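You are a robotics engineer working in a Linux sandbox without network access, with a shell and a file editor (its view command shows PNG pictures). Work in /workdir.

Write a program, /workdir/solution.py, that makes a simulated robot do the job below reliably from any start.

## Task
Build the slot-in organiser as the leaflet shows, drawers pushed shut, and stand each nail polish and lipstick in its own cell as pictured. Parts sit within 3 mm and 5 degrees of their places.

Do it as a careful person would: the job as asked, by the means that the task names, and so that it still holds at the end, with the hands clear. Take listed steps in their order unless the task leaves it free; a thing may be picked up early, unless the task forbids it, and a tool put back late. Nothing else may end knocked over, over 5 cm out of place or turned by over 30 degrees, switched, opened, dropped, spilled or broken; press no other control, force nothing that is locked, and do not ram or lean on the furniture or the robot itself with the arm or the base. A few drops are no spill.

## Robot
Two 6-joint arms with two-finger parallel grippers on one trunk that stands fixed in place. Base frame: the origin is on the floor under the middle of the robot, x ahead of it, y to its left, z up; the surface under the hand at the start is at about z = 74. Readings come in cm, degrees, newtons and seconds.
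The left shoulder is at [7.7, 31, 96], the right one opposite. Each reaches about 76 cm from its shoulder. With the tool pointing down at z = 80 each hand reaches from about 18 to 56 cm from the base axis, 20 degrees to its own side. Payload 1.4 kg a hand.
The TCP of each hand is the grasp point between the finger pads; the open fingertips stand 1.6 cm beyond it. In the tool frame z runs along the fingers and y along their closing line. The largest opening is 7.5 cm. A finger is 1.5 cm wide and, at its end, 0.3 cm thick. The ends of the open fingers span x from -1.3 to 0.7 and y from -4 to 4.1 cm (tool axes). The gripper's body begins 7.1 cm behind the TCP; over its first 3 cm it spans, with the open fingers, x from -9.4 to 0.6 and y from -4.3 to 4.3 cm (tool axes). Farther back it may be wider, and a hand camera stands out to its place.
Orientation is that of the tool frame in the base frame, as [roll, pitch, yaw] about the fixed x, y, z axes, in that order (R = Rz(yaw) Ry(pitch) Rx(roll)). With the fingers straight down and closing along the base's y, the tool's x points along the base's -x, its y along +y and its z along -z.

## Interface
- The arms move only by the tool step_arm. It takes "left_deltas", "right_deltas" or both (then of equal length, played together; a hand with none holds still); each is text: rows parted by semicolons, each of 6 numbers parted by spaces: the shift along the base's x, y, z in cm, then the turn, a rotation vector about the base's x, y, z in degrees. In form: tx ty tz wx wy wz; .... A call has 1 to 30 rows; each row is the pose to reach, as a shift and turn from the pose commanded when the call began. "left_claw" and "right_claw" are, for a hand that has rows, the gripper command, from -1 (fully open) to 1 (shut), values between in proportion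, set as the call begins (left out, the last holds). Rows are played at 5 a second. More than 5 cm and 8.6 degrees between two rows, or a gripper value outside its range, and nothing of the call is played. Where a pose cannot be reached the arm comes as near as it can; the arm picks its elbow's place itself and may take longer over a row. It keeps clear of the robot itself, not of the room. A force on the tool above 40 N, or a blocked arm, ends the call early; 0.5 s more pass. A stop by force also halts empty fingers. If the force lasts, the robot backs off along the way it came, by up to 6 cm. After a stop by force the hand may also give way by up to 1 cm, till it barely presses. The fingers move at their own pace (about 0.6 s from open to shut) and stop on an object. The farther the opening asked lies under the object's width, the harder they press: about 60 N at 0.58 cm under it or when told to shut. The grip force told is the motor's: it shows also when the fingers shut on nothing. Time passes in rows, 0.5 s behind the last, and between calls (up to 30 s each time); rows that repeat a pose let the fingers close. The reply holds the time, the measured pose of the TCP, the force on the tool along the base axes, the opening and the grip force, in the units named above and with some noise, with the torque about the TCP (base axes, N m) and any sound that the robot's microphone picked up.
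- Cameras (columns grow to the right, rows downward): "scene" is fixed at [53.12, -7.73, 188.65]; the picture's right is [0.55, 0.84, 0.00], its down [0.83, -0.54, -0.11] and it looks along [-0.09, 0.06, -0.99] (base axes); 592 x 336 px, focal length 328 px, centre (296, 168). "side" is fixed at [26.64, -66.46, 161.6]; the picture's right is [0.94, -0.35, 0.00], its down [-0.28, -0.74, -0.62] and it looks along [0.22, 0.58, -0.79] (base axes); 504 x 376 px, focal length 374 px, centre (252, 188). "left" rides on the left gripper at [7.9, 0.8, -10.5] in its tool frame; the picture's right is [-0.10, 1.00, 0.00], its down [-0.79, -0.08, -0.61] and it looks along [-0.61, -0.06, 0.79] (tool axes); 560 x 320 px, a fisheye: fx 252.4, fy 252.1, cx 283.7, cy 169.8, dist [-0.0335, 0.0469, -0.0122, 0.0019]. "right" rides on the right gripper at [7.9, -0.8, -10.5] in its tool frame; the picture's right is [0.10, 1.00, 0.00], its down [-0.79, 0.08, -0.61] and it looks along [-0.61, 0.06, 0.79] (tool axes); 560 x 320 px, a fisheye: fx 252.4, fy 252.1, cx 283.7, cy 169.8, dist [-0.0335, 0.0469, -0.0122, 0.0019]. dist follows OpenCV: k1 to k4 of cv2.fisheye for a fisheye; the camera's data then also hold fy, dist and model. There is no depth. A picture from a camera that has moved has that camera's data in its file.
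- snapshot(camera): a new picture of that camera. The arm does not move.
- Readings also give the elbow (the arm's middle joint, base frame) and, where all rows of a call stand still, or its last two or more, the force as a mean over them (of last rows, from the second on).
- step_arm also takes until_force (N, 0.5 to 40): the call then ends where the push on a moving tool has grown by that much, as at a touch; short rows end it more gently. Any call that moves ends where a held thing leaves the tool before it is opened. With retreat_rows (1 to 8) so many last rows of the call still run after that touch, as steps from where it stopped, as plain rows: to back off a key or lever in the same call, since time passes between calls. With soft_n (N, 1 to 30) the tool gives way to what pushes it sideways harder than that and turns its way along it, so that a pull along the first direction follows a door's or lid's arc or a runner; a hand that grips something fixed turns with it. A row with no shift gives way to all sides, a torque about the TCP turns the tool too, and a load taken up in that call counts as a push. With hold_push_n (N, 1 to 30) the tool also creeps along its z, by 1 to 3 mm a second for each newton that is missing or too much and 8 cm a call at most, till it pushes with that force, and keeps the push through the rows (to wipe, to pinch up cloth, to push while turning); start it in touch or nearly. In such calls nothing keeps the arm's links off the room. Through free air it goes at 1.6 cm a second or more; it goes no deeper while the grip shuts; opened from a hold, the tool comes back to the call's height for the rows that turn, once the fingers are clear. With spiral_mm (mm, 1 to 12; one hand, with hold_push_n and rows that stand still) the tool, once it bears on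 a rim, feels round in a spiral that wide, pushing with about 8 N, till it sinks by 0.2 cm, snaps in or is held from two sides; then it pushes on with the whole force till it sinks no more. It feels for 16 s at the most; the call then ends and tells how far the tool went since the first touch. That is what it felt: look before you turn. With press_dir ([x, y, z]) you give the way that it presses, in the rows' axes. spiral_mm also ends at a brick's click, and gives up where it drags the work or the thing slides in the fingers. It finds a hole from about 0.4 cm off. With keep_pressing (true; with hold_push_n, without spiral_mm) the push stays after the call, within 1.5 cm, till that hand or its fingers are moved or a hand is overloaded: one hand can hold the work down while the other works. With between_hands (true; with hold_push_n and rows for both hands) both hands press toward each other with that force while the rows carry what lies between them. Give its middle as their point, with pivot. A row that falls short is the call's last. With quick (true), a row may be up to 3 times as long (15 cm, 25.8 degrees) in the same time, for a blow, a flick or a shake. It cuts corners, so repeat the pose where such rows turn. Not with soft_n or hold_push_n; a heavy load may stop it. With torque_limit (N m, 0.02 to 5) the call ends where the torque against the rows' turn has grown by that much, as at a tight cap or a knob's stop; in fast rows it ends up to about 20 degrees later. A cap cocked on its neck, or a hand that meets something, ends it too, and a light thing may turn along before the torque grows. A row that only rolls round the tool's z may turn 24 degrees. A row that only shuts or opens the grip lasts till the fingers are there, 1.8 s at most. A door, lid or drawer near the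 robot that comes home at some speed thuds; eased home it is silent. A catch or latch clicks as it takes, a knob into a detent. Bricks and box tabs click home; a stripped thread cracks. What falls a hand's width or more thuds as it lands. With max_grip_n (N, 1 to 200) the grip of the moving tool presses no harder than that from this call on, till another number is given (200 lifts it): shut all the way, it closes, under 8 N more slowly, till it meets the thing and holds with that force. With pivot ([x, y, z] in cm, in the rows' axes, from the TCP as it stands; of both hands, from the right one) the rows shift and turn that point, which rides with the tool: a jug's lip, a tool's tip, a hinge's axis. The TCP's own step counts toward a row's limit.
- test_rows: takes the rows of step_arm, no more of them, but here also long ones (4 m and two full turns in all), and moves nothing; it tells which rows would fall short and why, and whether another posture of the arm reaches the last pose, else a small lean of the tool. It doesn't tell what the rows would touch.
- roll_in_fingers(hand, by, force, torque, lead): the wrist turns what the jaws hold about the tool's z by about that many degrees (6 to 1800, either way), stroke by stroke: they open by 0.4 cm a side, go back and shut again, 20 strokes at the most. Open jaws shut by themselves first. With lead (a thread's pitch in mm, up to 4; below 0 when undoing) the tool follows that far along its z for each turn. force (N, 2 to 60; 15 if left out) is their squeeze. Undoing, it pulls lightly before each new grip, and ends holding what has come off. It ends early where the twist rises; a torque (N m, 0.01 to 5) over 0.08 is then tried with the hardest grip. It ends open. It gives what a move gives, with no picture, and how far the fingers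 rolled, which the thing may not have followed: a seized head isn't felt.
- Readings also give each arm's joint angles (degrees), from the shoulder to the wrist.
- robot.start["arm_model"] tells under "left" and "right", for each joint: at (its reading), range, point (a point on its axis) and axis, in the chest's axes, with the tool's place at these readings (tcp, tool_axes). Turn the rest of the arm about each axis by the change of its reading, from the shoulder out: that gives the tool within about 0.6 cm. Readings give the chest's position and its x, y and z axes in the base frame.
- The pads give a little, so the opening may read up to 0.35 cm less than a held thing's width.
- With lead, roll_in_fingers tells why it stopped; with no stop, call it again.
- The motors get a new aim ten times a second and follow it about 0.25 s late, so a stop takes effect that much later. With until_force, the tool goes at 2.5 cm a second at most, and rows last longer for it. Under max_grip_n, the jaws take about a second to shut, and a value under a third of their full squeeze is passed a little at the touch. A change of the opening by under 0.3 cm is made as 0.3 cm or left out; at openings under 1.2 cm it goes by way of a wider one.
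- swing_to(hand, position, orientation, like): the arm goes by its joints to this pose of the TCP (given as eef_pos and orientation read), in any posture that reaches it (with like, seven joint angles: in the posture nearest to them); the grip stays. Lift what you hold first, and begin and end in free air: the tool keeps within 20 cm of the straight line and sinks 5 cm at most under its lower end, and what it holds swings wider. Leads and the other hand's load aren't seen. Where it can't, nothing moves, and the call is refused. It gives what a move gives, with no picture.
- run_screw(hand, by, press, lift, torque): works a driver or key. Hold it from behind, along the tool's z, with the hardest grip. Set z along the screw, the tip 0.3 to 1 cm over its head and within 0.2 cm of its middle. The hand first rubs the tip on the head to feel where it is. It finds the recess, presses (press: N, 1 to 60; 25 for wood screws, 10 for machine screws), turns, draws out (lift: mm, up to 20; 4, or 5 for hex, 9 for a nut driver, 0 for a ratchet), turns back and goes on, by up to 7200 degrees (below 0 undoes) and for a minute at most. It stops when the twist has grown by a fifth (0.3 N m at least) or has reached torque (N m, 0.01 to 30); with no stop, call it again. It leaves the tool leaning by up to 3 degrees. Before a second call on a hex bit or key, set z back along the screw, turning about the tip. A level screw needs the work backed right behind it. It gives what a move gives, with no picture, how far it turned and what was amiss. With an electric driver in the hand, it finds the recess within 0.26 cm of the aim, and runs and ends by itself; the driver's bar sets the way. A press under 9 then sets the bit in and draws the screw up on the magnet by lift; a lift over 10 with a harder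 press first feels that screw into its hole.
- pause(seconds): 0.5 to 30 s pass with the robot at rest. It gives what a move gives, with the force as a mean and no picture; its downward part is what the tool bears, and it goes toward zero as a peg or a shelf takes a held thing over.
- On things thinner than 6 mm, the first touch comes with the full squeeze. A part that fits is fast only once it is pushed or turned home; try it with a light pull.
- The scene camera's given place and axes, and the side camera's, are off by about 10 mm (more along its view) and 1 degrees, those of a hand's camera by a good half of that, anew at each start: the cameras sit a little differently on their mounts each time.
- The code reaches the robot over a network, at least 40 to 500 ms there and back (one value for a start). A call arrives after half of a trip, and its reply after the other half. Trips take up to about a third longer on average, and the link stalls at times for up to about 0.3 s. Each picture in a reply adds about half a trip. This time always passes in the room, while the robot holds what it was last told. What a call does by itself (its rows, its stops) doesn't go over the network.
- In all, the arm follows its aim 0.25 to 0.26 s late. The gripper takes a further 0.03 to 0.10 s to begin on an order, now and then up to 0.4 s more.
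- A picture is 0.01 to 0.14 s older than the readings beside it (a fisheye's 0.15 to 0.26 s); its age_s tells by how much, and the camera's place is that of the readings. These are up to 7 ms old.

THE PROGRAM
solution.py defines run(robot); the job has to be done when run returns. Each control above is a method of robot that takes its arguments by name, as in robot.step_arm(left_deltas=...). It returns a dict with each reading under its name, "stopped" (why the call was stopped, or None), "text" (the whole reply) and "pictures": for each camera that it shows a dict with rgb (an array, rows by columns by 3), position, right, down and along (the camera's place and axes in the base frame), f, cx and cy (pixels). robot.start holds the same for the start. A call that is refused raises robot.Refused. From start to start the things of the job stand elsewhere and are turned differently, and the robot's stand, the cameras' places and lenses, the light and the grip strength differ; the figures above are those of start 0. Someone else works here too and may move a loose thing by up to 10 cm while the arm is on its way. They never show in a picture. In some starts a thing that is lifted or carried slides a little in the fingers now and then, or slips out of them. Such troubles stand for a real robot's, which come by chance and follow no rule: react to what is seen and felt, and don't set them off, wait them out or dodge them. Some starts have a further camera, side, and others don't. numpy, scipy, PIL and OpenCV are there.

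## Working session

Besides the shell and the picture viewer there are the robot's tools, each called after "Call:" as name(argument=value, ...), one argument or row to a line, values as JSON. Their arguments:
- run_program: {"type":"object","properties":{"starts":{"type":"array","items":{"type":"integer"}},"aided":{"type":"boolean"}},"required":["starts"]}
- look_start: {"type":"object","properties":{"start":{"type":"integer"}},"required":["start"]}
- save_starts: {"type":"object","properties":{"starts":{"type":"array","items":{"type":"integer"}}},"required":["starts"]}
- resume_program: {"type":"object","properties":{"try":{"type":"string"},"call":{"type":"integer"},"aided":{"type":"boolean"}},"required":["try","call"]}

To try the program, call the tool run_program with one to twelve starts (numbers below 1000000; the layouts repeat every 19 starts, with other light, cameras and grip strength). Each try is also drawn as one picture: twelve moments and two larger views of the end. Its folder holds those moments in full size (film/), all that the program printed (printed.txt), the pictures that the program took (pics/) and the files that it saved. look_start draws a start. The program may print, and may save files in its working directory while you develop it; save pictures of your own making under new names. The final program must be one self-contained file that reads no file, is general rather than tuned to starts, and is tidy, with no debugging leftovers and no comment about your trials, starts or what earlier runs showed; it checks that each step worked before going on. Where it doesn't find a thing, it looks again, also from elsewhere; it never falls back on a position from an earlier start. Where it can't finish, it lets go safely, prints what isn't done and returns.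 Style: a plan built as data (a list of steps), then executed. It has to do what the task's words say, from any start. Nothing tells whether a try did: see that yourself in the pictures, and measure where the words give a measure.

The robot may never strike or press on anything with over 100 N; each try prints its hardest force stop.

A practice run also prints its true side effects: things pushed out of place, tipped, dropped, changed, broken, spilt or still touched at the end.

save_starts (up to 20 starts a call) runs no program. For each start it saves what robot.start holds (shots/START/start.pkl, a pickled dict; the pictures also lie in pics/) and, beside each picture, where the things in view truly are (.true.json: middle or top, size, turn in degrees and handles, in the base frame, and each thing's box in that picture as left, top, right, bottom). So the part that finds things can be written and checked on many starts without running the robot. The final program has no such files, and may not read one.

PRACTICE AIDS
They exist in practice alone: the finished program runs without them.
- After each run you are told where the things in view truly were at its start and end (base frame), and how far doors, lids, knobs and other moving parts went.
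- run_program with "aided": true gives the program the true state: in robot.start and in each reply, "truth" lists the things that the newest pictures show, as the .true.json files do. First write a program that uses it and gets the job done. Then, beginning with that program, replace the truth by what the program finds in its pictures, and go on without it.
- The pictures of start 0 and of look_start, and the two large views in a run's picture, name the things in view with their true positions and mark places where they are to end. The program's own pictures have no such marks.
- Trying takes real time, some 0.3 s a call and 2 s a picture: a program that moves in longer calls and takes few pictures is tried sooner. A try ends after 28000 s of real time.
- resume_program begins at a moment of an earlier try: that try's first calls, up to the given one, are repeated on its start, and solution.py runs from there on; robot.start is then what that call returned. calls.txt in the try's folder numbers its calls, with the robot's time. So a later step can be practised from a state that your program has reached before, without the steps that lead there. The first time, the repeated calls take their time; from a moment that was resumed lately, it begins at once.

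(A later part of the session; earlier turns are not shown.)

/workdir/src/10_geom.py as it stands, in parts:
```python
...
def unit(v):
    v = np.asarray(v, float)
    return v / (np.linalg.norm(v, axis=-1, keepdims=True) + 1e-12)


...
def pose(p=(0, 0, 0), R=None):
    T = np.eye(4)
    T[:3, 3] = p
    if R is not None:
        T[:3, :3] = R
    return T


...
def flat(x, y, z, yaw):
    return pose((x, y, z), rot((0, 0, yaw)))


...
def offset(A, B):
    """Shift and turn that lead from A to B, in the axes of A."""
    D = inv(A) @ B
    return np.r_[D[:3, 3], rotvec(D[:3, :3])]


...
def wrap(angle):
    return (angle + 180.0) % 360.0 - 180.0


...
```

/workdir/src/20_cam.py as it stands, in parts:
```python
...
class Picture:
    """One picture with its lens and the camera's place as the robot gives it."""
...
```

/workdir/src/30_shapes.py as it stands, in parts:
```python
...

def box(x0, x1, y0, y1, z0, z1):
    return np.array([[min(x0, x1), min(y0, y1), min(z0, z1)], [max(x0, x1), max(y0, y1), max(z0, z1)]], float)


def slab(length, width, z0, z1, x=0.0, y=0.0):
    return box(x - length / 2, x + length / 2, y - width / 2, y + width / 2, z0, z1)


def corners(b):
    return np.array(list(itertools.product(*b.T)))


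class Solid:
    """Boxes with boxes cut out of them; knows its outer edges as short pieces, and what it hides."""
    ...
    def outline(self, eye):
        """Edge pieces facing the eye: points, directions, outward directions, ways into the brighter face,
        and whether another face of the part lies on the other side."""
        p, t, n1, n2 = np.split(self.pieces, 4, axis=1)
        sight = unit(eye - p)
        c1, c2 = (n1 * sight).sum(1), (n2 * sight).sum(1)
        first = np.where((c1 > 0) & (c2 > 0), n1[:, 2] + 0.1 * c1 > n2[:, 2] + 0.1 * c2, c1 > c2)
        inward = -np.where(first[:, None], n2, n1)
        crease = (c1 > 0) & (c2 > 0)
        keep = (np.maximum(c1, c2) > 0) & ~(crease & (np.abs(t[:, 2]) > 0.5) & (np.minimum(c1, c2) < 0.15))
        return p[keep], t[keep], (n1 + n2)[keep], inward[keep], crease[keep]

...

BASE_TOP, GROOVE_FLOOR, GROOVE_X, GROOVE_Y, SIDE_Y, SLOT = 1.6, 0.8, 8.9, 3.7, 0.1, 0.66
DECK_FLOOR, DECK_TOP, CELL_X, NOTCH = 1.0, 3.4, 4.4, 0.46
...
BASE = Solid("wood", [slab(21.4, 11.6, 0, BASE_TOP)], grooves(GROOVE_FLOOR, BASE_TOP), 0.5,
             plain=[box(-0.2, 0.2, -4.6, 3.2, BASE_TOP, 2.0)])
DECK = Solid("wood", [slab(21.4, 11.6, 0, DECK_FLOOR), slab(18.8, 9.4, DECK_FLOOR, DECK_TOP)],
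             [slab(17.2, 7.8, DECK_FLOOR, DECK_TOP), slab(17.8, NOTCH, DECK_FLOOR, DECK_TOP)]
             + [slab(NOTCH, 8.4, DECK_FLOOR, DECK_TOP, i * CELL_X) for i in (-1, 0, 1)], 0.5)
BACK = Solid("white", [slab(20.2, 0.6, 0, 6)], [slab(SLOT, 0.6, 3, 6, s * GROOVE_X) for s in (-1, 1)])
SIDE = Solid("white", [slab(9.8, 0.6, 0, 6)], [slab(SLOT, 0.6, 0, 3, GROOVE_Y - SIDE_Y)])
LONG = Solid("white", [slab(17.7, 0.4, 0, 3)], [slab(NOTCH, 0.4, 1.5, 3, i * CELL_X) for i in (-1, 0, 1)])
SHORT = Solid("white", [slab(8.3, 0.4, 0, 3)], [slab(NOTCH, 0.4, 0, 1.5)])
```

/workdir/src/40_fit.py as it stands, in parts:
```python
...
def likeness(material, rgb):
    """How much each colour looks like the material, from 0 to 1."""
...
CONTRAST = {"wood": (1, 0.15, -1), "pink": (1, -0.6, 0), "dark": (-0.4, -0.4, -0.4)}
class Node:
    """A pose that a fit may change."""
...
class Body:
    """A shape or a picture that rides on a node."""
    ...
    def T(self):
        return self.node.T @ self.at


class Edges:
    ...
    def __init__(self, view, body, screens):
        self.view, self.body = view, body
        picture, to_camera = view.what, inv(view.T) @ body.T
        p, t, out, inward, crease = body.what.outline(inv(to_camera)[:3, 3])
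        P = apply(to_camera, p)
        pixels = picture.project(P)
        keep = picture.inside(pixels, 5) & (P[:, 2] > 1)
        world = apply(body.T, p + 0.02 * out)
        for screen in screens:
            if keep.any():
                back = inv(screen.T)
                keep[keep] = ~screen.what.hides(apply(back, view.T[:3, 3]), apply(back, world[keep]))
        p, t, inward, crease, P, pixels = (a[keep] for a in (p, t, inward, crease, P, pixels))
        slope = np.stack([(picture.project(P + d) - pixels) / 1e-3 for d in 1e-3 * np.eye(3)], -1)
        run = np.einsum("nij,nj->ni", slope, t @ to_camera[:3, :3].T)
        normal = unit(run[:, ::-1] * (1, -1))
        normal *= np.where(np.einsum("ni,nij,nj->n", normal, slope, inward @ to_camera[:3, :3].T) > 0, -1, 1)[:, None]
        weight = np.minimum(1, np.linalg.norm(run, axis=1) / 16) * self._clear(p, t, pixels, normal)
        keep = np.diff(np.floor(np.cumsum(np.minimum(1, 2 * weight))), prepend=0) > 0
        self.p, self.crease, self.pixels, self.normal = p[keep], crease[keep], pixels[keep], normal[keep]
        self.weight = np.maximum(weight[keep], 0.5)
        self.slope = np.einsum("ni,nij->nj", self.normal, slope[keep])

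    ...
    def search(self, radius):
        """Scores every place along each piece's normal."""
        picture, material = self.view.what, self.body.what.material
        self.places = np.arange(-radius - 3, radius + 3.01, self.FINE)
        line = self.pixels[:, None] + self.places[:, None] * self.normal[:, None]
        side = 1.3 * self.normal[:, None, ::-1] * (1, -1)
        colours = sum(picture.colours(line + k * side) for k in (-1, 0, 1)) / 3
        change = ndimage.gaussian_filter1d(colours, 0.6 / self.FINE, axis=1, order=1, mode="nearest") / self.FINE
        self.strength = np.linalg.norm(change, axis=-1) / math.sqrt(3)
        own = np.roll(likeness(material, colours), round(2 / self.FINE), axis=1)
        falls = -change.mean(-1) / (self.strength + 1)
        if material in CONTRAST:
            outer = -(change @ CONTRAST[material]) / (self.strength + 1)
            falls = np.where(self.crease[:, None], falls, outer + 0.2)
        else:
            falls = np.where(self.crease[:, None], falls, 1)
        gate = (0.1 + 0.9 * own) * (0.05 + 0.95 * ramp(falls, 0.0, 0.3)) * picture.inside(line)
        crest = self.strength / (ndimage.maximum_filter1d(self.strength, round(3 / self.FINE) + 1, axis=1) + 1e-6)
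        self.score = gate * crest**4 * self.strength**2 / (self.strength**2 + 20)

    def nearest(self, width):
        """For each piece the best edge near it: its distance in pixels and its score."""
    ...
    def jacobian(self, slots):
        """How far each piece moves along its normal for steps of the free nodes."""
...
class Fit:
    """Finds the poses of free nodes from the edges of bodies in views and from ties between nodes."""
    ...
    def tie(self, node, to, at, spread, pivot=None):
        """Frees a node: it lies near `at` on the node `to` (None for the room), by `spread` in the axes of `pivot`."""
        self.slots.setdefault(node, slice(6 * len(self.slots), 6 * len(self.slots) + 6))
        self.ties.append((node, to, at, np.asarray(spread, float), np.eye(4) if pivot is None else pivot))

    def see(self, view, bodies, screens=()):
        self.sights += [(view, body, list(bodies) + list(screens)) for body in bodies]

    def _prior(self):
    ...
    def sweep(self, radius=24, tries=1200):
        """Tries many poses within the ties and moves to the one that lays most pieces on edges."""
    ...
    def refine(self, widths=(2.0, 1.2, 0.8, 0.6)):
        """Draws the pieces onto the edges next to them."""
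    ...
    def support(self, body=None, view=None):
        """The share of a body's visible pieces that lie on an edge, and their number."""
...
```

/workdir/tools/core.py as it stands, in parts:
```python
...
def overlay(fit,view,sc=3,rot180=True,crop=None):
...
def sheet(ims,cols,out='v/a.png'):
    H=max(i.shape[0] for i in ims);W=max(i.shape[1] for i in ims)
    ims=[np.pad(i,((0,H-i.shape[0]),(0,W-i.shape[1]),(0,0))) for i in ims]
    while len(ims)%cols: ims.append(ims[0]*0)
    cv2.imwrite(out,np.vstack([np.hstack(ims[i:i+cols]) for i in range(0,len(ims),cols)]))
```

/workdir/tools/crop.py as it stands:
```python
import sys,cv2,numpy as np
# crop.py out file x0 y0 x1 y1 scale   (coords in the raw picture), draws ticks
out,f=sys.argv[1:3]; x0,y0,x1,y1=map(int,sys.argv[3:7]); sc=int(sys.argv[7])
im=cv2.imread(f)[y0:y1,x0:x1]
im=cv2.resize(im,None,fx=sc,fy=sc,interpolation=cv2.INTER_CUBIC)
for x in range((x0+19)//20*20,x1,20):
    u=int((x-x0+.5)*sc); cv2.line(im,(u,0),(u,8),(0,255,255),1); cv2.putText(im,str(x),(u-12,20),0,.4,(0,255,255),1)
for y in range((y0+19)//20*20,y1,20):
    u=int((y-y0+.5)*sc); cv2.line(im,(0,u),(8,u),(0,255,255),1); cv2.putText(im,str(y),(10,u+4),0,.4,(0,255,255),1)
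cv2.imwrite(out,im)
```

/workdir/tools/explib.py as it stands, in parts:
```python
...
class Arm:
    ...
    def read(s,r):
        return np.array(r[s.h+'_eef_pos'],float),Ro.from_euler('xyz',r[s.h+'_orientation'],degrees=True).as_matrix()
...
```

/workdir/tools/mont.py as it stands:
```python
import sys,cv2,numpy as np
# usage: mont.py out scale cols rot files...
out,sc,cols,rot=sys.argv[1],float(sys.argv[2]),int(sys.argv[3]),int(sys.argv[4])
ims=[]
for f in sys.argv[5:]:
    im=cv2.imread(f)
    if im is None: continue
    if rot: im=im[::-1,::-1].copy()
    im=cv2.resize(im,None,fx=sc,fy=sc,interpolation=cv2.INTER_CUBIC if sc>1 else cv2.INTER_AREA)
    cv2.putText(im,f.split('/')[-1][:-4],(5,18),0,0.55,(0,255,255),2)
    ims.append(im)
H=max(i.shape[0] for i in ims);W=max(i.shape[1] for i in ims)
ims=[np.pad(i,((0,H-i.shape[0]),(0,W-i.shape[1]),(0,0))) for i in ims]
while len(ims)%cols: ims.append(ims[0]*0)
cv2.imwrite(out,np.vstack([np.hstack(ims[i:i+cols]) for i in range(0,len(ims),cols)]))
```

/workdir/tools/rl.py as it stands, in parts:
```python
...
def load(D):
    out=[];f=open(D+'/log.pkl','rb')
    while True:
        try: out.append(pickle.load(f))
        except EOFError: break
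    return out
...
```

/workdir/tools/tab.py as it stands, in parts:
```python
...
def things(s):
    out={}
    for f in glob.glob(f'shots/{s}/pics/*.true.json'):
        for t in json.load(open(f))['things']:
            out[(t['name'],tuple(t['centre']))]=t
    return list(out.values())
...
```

View /workdir/v/a.png

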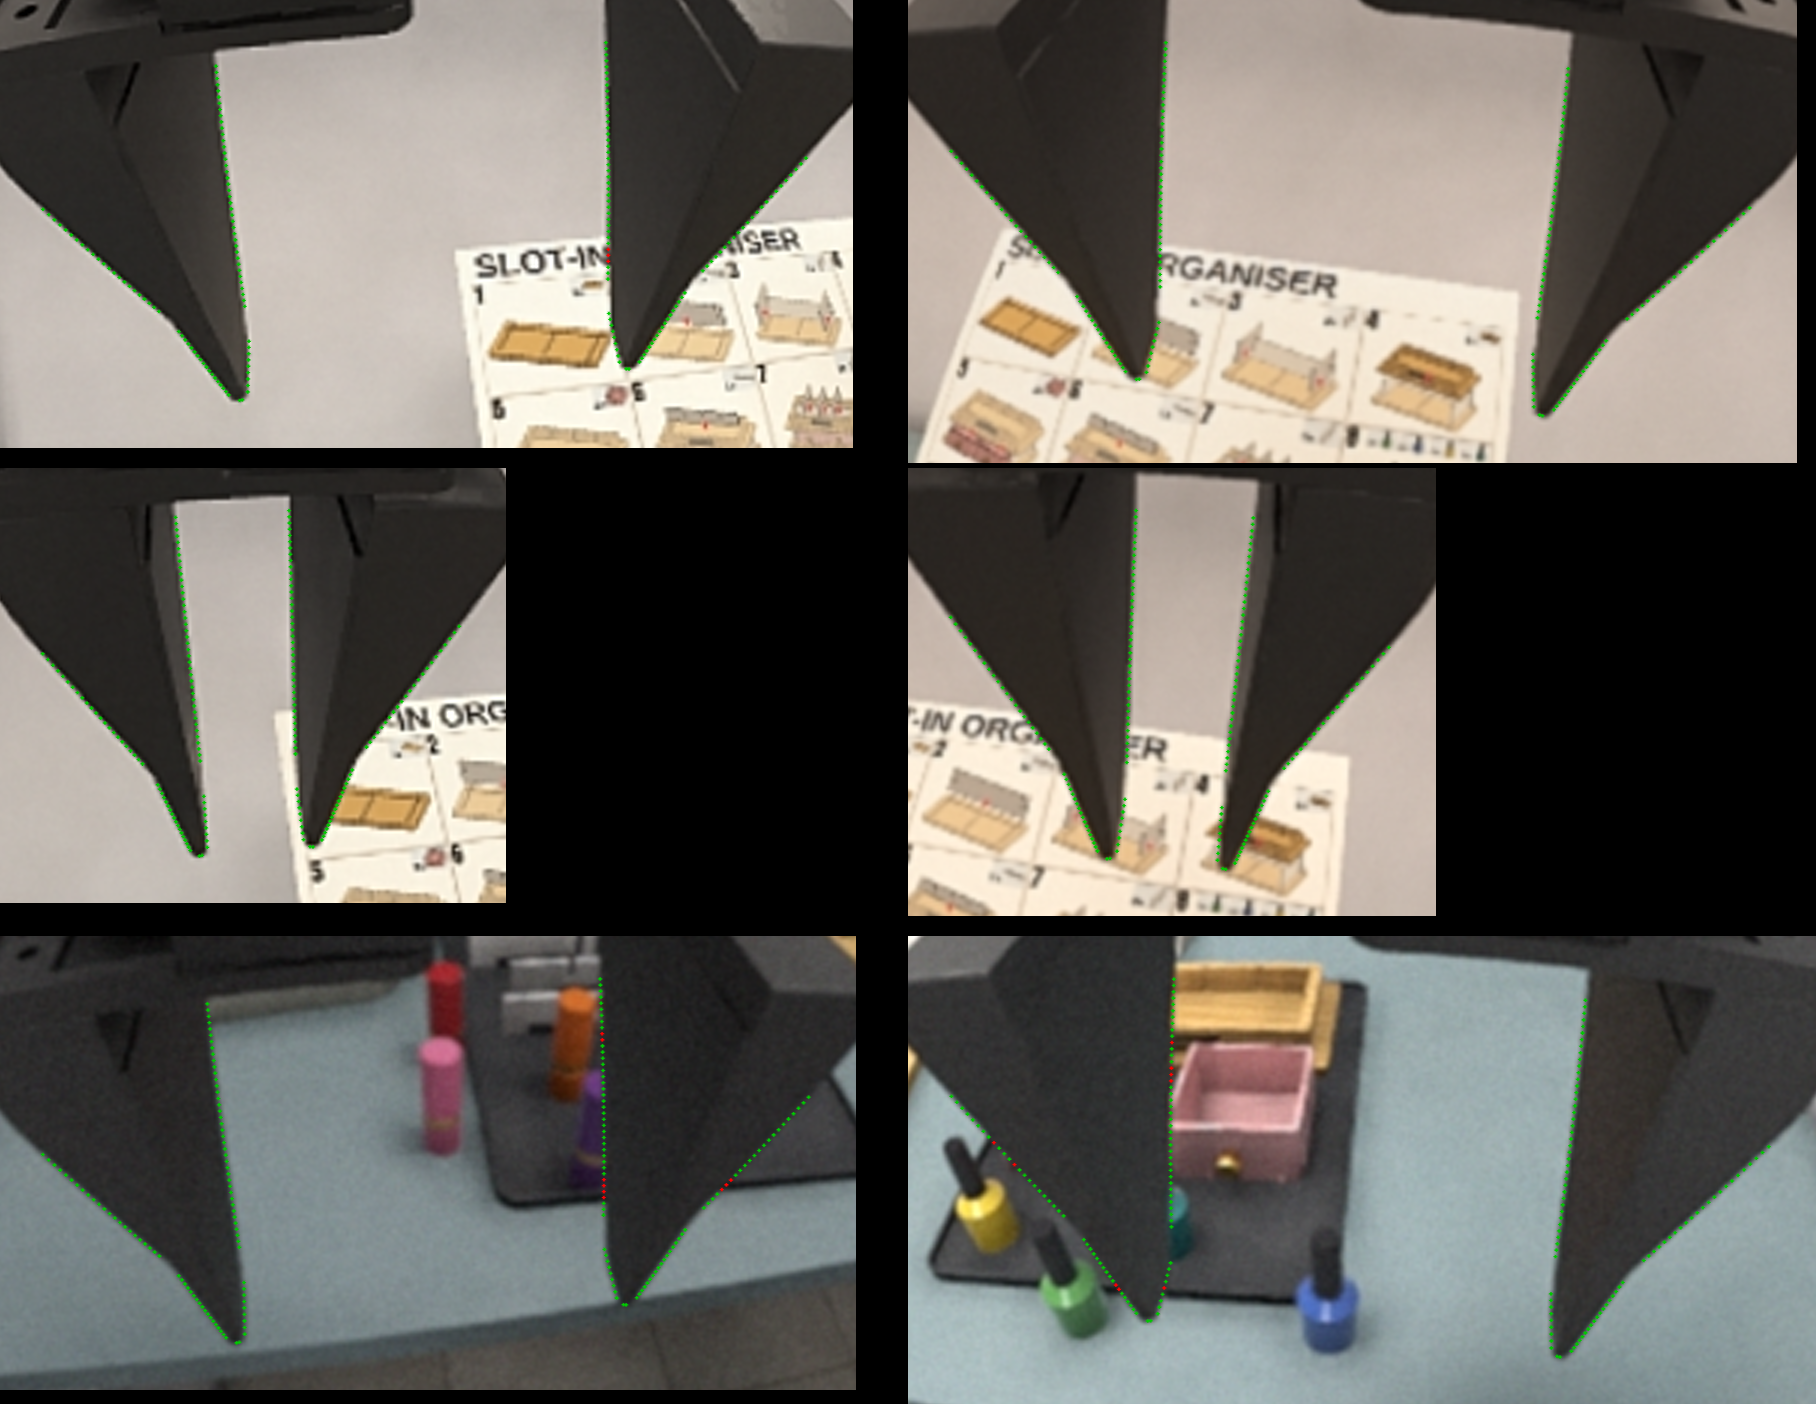

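```bash
cd /workdir; cat > src/35_gripper.py <<'E'


class Convex:
    """A convex lump that hides what lies behind it."""

    def __init__(self, points, margin=0.0):
        planes = np.unique(ConvexHull(points).equations.round(5), axis=0)
        self.normals, self.limits = planes[:, :3], margin - planes[:, 3]

    def hides(self, eye, points):
        slope, room = (points - eye) @ self.normals.T, self.limits - self.normals @ eye
        share = room / np.where(np.abs(slope) < 1e-9, 1e-9, slope)
        enter = np.where(slope < 0, share, -np.inf).max(1)
        leave = np.where(slope >= 0, share, np.inf).min(1)
        return (enter < leave) & (enter < 1) & (leave > 0)


# A finger in the tool's axes, y measured from its inner face: (x from, x to, thickness, z) from the tip back,
# and the line that its outline takes for the hand's own camera.
FINGER = [(-0.7, 0.62, 0.28, 1.55), (-2.95, 0.66, 0.75, -1.23), (-6.3, 0.68, 2.5, -5.3), (-7.8, 0.68, 2.6, -7.1)]
FINGER_OUTLINE = [(-4.71, 0.18, -3.4), (-0.84, 0, 1.34), (0.57, 0, 1.54), (0.63, 0.27, 1.53), (0.66, 0.75, -1.23),
                  (0.68, 2.1, -4.5)]
TIP, OPEN = 1.55, 7.5


class Fingers:
    """The outline of both fingers at one opening."""

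    def __init__(self, opening):
        pieces = []
        for side in (-1, 1):
            line = (np.array(FINGER_OUTLINE) + (0, opening / 2, 0)) * (1, side, 1)
            for a, b, way in zip(line, line[1:], (1, 1, 0, -1, -1)):
                shares = np.linspace(0.1, 0.9, int(np.linalg.norm(b - a) / 0.15)) if way else (0.4, 0.6)
                inward = (0, way * side, 0) if way else -UP
                pieces += [np.r_[a + share * (b - a), unit(b - a), inward] for share in shares]
        self.points, self.runs, self.inward = np.split(np.array(pieces), 3, axis=1)
        self.material = "dark"

    def outline(self, eye):
        return self.points, self.runs, -self.inward, self.inward, np.zeros(len(self.points), bool)


class Gripper:
    """A gripper at one opening, as far as it hides things."""

    def __init__(self, opening, margin=0.12):
        self.lumps = []
        for side in (-1, 1):
            rings = [[(x, side * (opening / 2 + y), z) for x in (x0, x1) for y in (0, thick)]
                     for x0, x1, thick, z in FINGER]
            self.lumps += [Convex(rings[0] + rings[1], margin), Convex(sum(rings[1:], []), margin)]
        self.lumps.append(Convex(corners(box(-9.4, 0.7, -4.6, 4.6, -16, -6.0)), margin))

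    def hides(self, eye, points):
        return np.any([lump.hides(eye, points) for lump in self.lumps], 0)
E
python3 - <<'E'
s=open('/workdir/src/30_shapes.py').read()
s=s.replace('''BASE_TOP, GROOVE_FLOOR''','''class Round:
    """A stack of upright cylinders, each given as (radius, z from, z to, whether it has the part's colour)."""

    def __init__(self, material, drums):
        self.material, self.drums = material, drums
        self.boxes = np.array([slab(2 * r, 2 * r, z0, z1) for r, z0, z1, _ in drums])
        self.hull = np.array([self.boxes[:, 0].min(0), self.boxes[:, 1].max(0)])

    def outline(self, eye):
        """As for a solid: the two flanks of each cylinder, the rim of its top and the near rim of the foot."""
        pieces, bearing, far = [], math.atan2(eye[1], eye[0]), math.hypot(eye[0], eye[1])
        for radius, z0, z1, coloured in self.drums:
            seen = math.acos(min(1.0, radius / max(far, 1e-6)))
            for angle in (bearing - seen, bearing + seen) if seen else ():
                out = np.array([math.cos(angle), math.sin(angle), 0])
                pieces += [np.r_[radius * out + z * UP, UP, out, -out, not coloured]
                           for z in np.arange(z0 + 0.15, z1 - 0.1, 0.2)]
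            for angle in np.arange(0, 2 * math.pi, 0.2 / radius):
                out = np.array([math.cos(angle), math.sin(angle), 0])
                near = abs(wrap((angle - bearing) / RAD)) * RAD < seen
                for z, rim in ((z1, near == (eye[2] < z1) and z1 == self.hull[1, 2]), (z0, near and not z0)):
                    if rim:
                        way = out + (UP if z else -UP)
                        pieces.append(np.r_[radius * out + z * UP, np.cross(UP, out), way, -way, not coloured])
        pieces = np.array(pieces).reshape(-1, 13)
        return (*np.split(pieces[:, :12], 4, axis=1), 2 * pieces[:, 12].astype(int))

    def hides(self, eye, points):
        way, hidden = points - eye, np.zeros(len(points), bool)
        a, b = (way[:, :2] ** 2).sum(1) + 1e-12, way[:, :2] @ eye[:2]
        rise = np.where(np.abs(way[:, 2]) < 1e-9, 1e-9, way[:, 2])
        for radius, z0, z1, _ in self.drums:
            root = np.sqrt(np.maximum(b * b - a * (eye[:2] @ eye[:2] - radius**2), 0))
            low, high = (z0 - eye[2]) / rise, (z1 - eye[2]) / rise
            enter = np.maximum((-b - root) / a, np.minimum(low, high))
            leave = np.minimum((-b + root) / a, np.maximum(low, high))
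            hidden |= (enter < leave) & (enter < 1) & (leave > 0)
        return hidden


BASE_TOP, GROOVE_FLOOR''')
s+='''DRAWER = Solid("pink", [box(-4.1, 4.1, -3.4, 4.9, 0, 4.4)], [box(-3.8, 3.8, -3.1, 4.6, 0.3, 4.4)], 0.15,
               plain=[box(-0.7, 0.7, -4.9, -3.4, 1.5, 2.9)])


def polish(hue):
    return Round(hue, [(1.5, 0, 3.8, True), (0.65, 4.6, 8.0, False)])


def lipstick(hue):
    return Round(hue, [(1.1, 0, 7.4, True)])
'''
open('/workdir/src/30_shapes.py','w').write(s)
E
python3 - <<'E'
import pickle
d=pickle.load(open('/workdir/runs/004_start0/draw1.pkl','rb')); print(type(d), d.keys() if isinstance(d,dict) else len(d))
E
python3 tools/crop.py v/c1.png runs/004_start0/draw1.png 300 0 560 200 5; python3 tools/crop.py v/c2.png runs/004_start0/draw0.png 220 0 480 200 5;python3 tools/crop.py v/c3.png runs/004_start0/rack1.png 0 0 260 200 5; python3 tools/crop.py v/c4.png runs/004_start0/rack1.png 260 0 520 200 5; python3 tools/mont.py v/a.png 0.7 2 1 v/c[1-4].png
```

```text
<class 'dict'> dict_keys(['position', 'right', 'down', 'along', 'f', 'cx', 'cy', 'fy', 'dist', 'model', 'age_s', 'rgb'])
```

View /workdir/v/a.png

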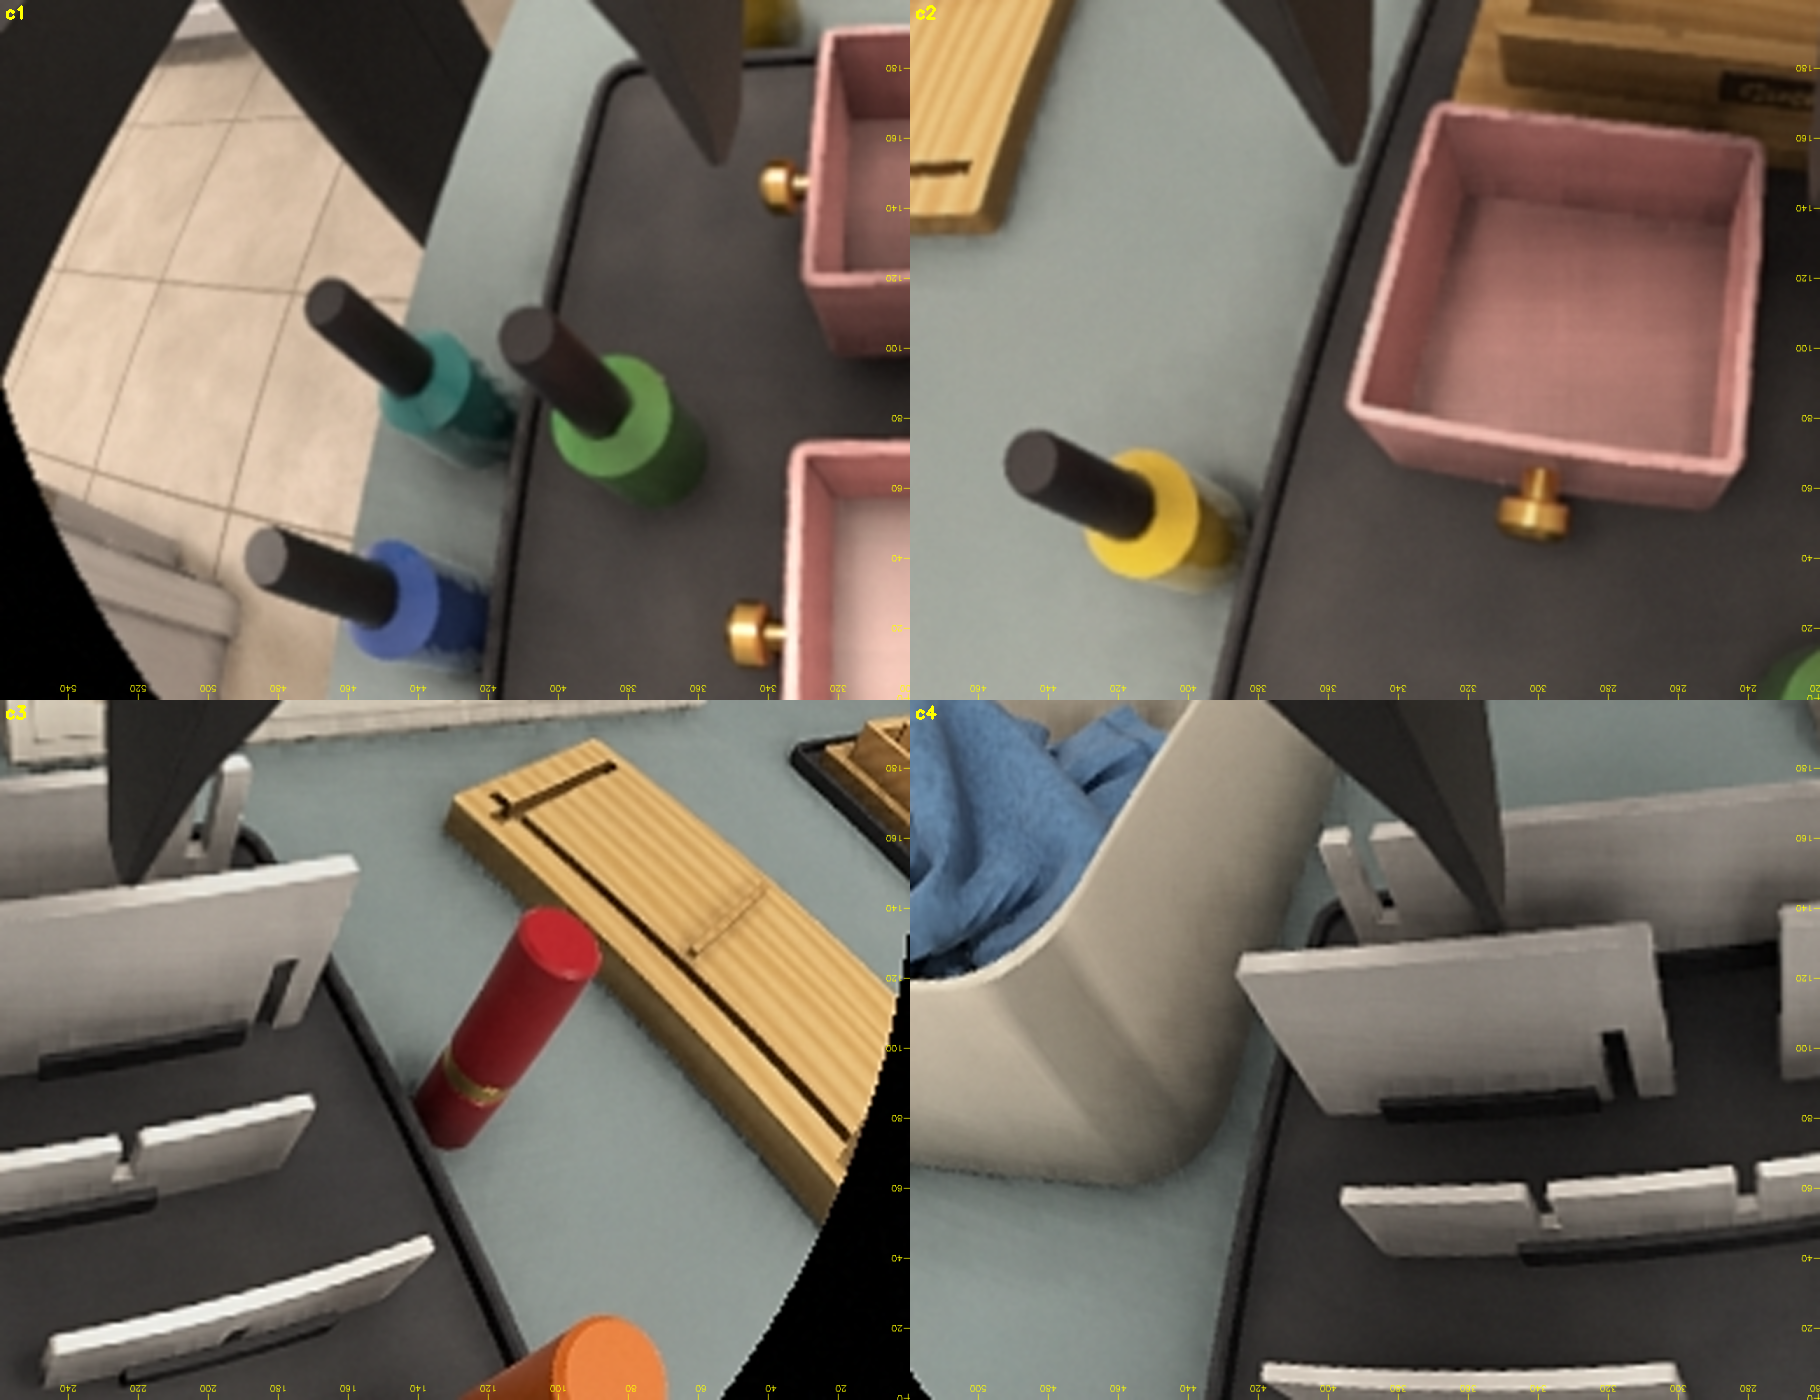

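```bash
cd /workdir; python3 - <<'E'
s=open('src/30_shapes.py').read()
a=s.index("                near = abs(wrap((angle"); b=s.index("        pieces = np.array(pieces).reshape(-1, 13)")
s=s[:a]+'''                near = abs(wrap((angle - bearing) / RAD)) * RAD < seen
                for z, way in [(z1, out + UP)] + [(z0, out - UP)] * (near and not z0):
                    pieces.append(np.r_[radius * out + z * UP, np.cross(UP, out), way, -out, not coloured])
'''+s[b:]
s=s.replace("2 * pieces[:, 12].astype(int))","np.where(pieces[:, 12], CAP, OUTER))")
s=s.replace("return p[keep], t[keep], (n1 + n2)[keep], inward[keep], crease[keep]","return p[keep], t[keep], (n1 + n2)[keep], inward[keep], np.where(crease, CREASE, OUTER)[keep]")
s=s.replace('''def box(x0''','''# Kinds of edge: against whatever lies behind, between two faces of one part, and round a black cap.
OUTER, CREASE, CAP = range(3)


def box(x0''',1)
s=s.replace('''        """Edge pieces facing the eye: points, directions, outward directions, ways into the brighter face,
        and whether another face of the part lies on the other side."""''','''        """Edge pieces facing the eye: points, directions, outward directions, ways into the brighter face, kinds."""''')
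open('src/30_shapes.py','w').write(s)
s=open('src/35_gripper.py').read()
s=s.replace("np.zeros(len(self.points), bool)","np.full(len(self.points), OUTER)")
open('src/35_gripper.py','w').write(s)
s=open('src/40_fit.py').read()
s=s.replace("p, t, out, inward, crease = body","p, t, out, inward, kind = body").replace("p, t, inward, crease, P, pixels = (a[keep] for a in (p, t, inward, crease, P, pixels))","p, t, inward, kind, P, pixels = (a[keep] for a in (p, t, inward, kind, P, pixels))")
s=s.replace("self.p, self.crease, self.pixels, self.normal = p[keep], crease[keep], pixels[keep], normal[keep]","self.p, self.kind, self.pixels, self.normal = p[keep], kind[keep, None], pixels[keep], normal[keep]")
a=s.index("        own = np.roll(likeness"); b=s.index("        gate = (0.1")
s=s[:a]+'''        own = likeness(material, colours)
        if (self.kind == CAP).any():
            own = np.where(self.kind == CAP, likeness("dark", colours), own)
        own = np.roll(own, round(2 / self.FINE), axis=1)
        outer = 0.2 - (change @ CONTRAST[material]) / (self.strength + 1) if material in CONTRAST else 1
        falls = np.where(self.kind == CREASE, -change.mean(-1) / (self.strength + 1), outer)
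'''+s[b:]
s=s.replace("        self.sights += [(view, body, list(bodies) + list(screens)) for body in bodies]","        hiding = [b for b in list(bodies) + list(screens) if hasattr(b.what, \"hides\")]\n        self.sights += [(view, body, hiding) for body in bodies]")
open('src/40_fit.py','w').write(s)
E
cat > tools/dims.py <<'E'
from core import *
def dims(fits,shape,sym=(True,False,False),fixed=()):
    """least squares on the distinct coordinates of a Solid"""
    P=shape.pieces; keys=[]
    for a in range(3):
        v=P[np.abs(P[:,3+a])<.5,a]; keys+=[(a,round(float(x),3)) for x in np.unique((np.abs(v) if sym[a] else v).round(3))]
    n=len(keys); H=np.zeros((n,n)); g=np.zeros(n); tree=cKDTree(P[:,:3])
    for fit in fits:
        Hm,gm=fit._prior(); Hv=np.zeros((n,n)); Hvm=np.zeros((n,len(gm))); gv=np.zeros(n)
        for e in fit.edges:
            d,sc=e.nearest(2.); w=sc*e.weight/(1+(d/1.5)**2)**2
            Jm=e.jacobian(fit.slots); Jv=np.zeros((len(d),n))
            if e.body.what is shape:
                pull=e.slope@(inv(e.view.T)@e.body.T)[:3,:3]; ii=tree.query(e.p)[1]
                for r,i in enumerate(ii):
                    for a in range(3):
                        if abs(P[i,3+a])<.5:
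                            v=P[i,a]; Jv[r,keys.index((a,round(abs(v) if sym[a] else v,3)))]=pull[r,a]*(np.sign(v) if sym[a] else 1)
            Hm+=Jm.T@(Jm*w[:,None]); gm+=Jm.T@(w*d); Hv+=Jv.T@(Jv*w[:,None]); Hvm+=Jv.T@(Jm*w[:,None]); gv+=Jv.T@(w*d)
        H+=Hv-Hvm@np.linalg.solve(Hm,Hvm.T); g+=gv-Hvm@np.linalg.solve(Hm,gm)
    pr=np.array([1e6 if k in fixed else 1/.3**2 for k in keys]); C=np.linalg.inv(H+np.diag(pr)); x=C@g
    print('  '.join('%s%.2f>%.3f(%.2f)'%('xyz'[a],v,v+dx,s) for (a,v),dx,s in zip(keys,x,np.sqrt(np.diag(C)))))
E
cat > tools/t4.py <<'E'
from dims import *
D='runs/004_start0/'
M0={'right':pose((7.922,-.784,-10.56),rot((-30.556,-27.709,81.082))),'left':pose((7.914,.766,-10.535),rot((-28.428,-31.378,91.752)))}
def pic(n): return Picture(pickle.load(open(D+n+'.pkl','rb')))
room=Node(np.eye(4)); M={}
for h,ns in (('right',('leaf0','leaf2')),('left',('leaf6','leaf8'))):
    node=Node(M0[h]); fit=Fit(); fit.tie(node,None,M0[h],[.5,.5,.5,.5,.5,.5])
    for n in ns: fit.see(Body(pic(n),node),[Body(Fingers(7.49),room)])
    fit.sweep(36).sweep(10).refine(); M[h]=node.T; print(h,fit.support(),node.T[:3,3]-M0[h][:3,3],offset(M0[h],node.T)[3:])
def look(h,n,things,sp=(.1,.1,.02,.05,.05,1)):
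    p=pic(n); p.rgb/= np.array([1.06,1,.95] if h=='right' else [1,1,1],np.float32)
    read=p.T@inv(M0[h]); hand=Node(read); view=Body(p,hand,M[h]); bodies=[Body(s,Node(T)) for s,T in things]
    fit=Fit(); fit.tie(hand,None,read,[.6,.6,.6,2.5,2.5,2.5]); fit.see(view,bodies,[Body(Gripper(7.5),hand)])
    fit.sweep(32).sweep(12)
    for b in bodies: fit.tie(b.node,None,b.T,sp)
    fit.refine((3,2,1.2,.8,.6)); print(n,offset(read,hand.T),[round(float(fit.support(b)[0]),2) for b in bodies]); fit.view=view
    return fit
R=[(DECK,flat(60.5,-36.5,74.5,-90)),(DRAWER,flat(47.7,-30.5,74.5,-90)),(DRAWER,flat(47.7,-42.5,74.5,-90)),
 (polish(175),flat(33.6,-36.9,74,0)),(polish(50),flat(41.2,-21.6,74,0)),(polish(228),flat(33.9,-42.9,74,0)),(polish(105),flat(39.7,-37.6,74.5,0))]
Lf=[(BACK,flat(63.7,26.5,74.5,-90)),(SIDE,flat(59.3,32.8,74.5,-90)),(SIDE,flat(59.3,20.2,74.5,-90)),(LONG,flat(54.9,26.5,74.5,-90)),
 (SHORT,flat(50.7,32.5,74.5,-90)),(SHORT,flat(50.7,20.5,74.5,-90)),(SHORT,flat(46.5,26.5,74.5,-90)),(lipstick(355),flat(55,12,74,0))]
A=[look('right',n,R) for n in ('deck0','deck1','deck2','draw0','draw1')]
B=[look('left','rack%d'%i,Lf) for i in range(8)]
C=[look('right','base%d'%i,[(BASE,flat(57.4,-3,74,13))]) for i in range(4)]
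dims(C,BASE,fixed=[(0,10.7),(1,5.8),(1,-5.8)])
dims(A,DECK,(1,1,0),fixed=[(0,10.7),(1,5.8),(2,3.4)]); dims(A,DRAWER,fixed=[(0,4.1),(1,4.9),(2,4.4)])
dims(B,BACK,(1,1,0),fixed=[(2,6)]);dims(B,SIDE,(0,1,0),fixed=[(2,6),(0,-4.9)]);dims(B,LONG,(1,1,0),fixed=[(2,3)]);dims(B,SHORT,(1,1,0),fixed=[(2,3)])
sheet([overlay(f,f.view,2) for f in (A[0],A[3],A[4],B[1],B[4],B[6])],2); cv2.imwrite('v/a.png',cv2.resize(cv2.imread('v/a.png'),None,fx=.85,fy=.85,interpolation=cv2.INTER_AREA))
E
time python3 tools/t4.py
```

```text
right (np.float64(0.9981206505442816), np.float64(353.3610077434858)) [ 0.249 -0.146  0.199] [-0.256 -0.371 -0.483]
left (np.float64(0.9987812183972734), np.float64(347.7966098814775)) [ 0.353 -0.167 -0.581] [-0.153 -0.206 -0.099]Traceback (most recent call last):
  File "/workdir/tools/t4.py", line 22, in <module>
    A=[look('right',n,R) for n in ('deck0','deck1','deck2','draw0','draw1')]
       ~~~~^^^^^^^^^^^^^
  File "/workdir/tools/t4.py", line 14, in look
    fit.sweep(32).sweep(12)
    ~~~~~~~~~^^^^
  File "/workdir/src/40_fit.py", line 168, in sweep
    if not self._look(radius):
           ~~~~~~~~~~^^^^^^^^
  File "/workdir/src/40_fit.py", line 161, in _look
    self.edges = [e for e in (Edges(*sight) for sight in self.sights) if len(e.p)]
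                             ^^^^^^^^^^^^^^^^^^^^^^^^^^^^^^^^^^^^^^^^
  File "/workdir/src/40_fit.py", line 161, in <genexpr>
    self.edges = [e for e in (Edges(*sight) for sight in self.sights) if len(e.p)]
                              ~~~~~^^^^^^^^
  File "/workdir/src/40_fit.py", line 56, in __init__
    p, t, out, inward, kind = body.what.outline(inv(to_camera)[:3, 3])
                              ~~~~~~~~~~~~~~~~~^^^^^^^^^^^^^^^^^^^^^^^
  File "/workdir/src/30_shapes.py", line 121, in outline
    for z, way in [(z1, out + UP)] + [(z0, out - UP)] * (near and not z0):
                                     ~~~~~~~~~~~~~~~~~^~~~~~~~~~~~~~~~~~~
TypeError: can't multiply sequence by non-int of type 'numpy.bool'

real	0m0.948s
user	0m1.179s
sys	0m0.143s
```

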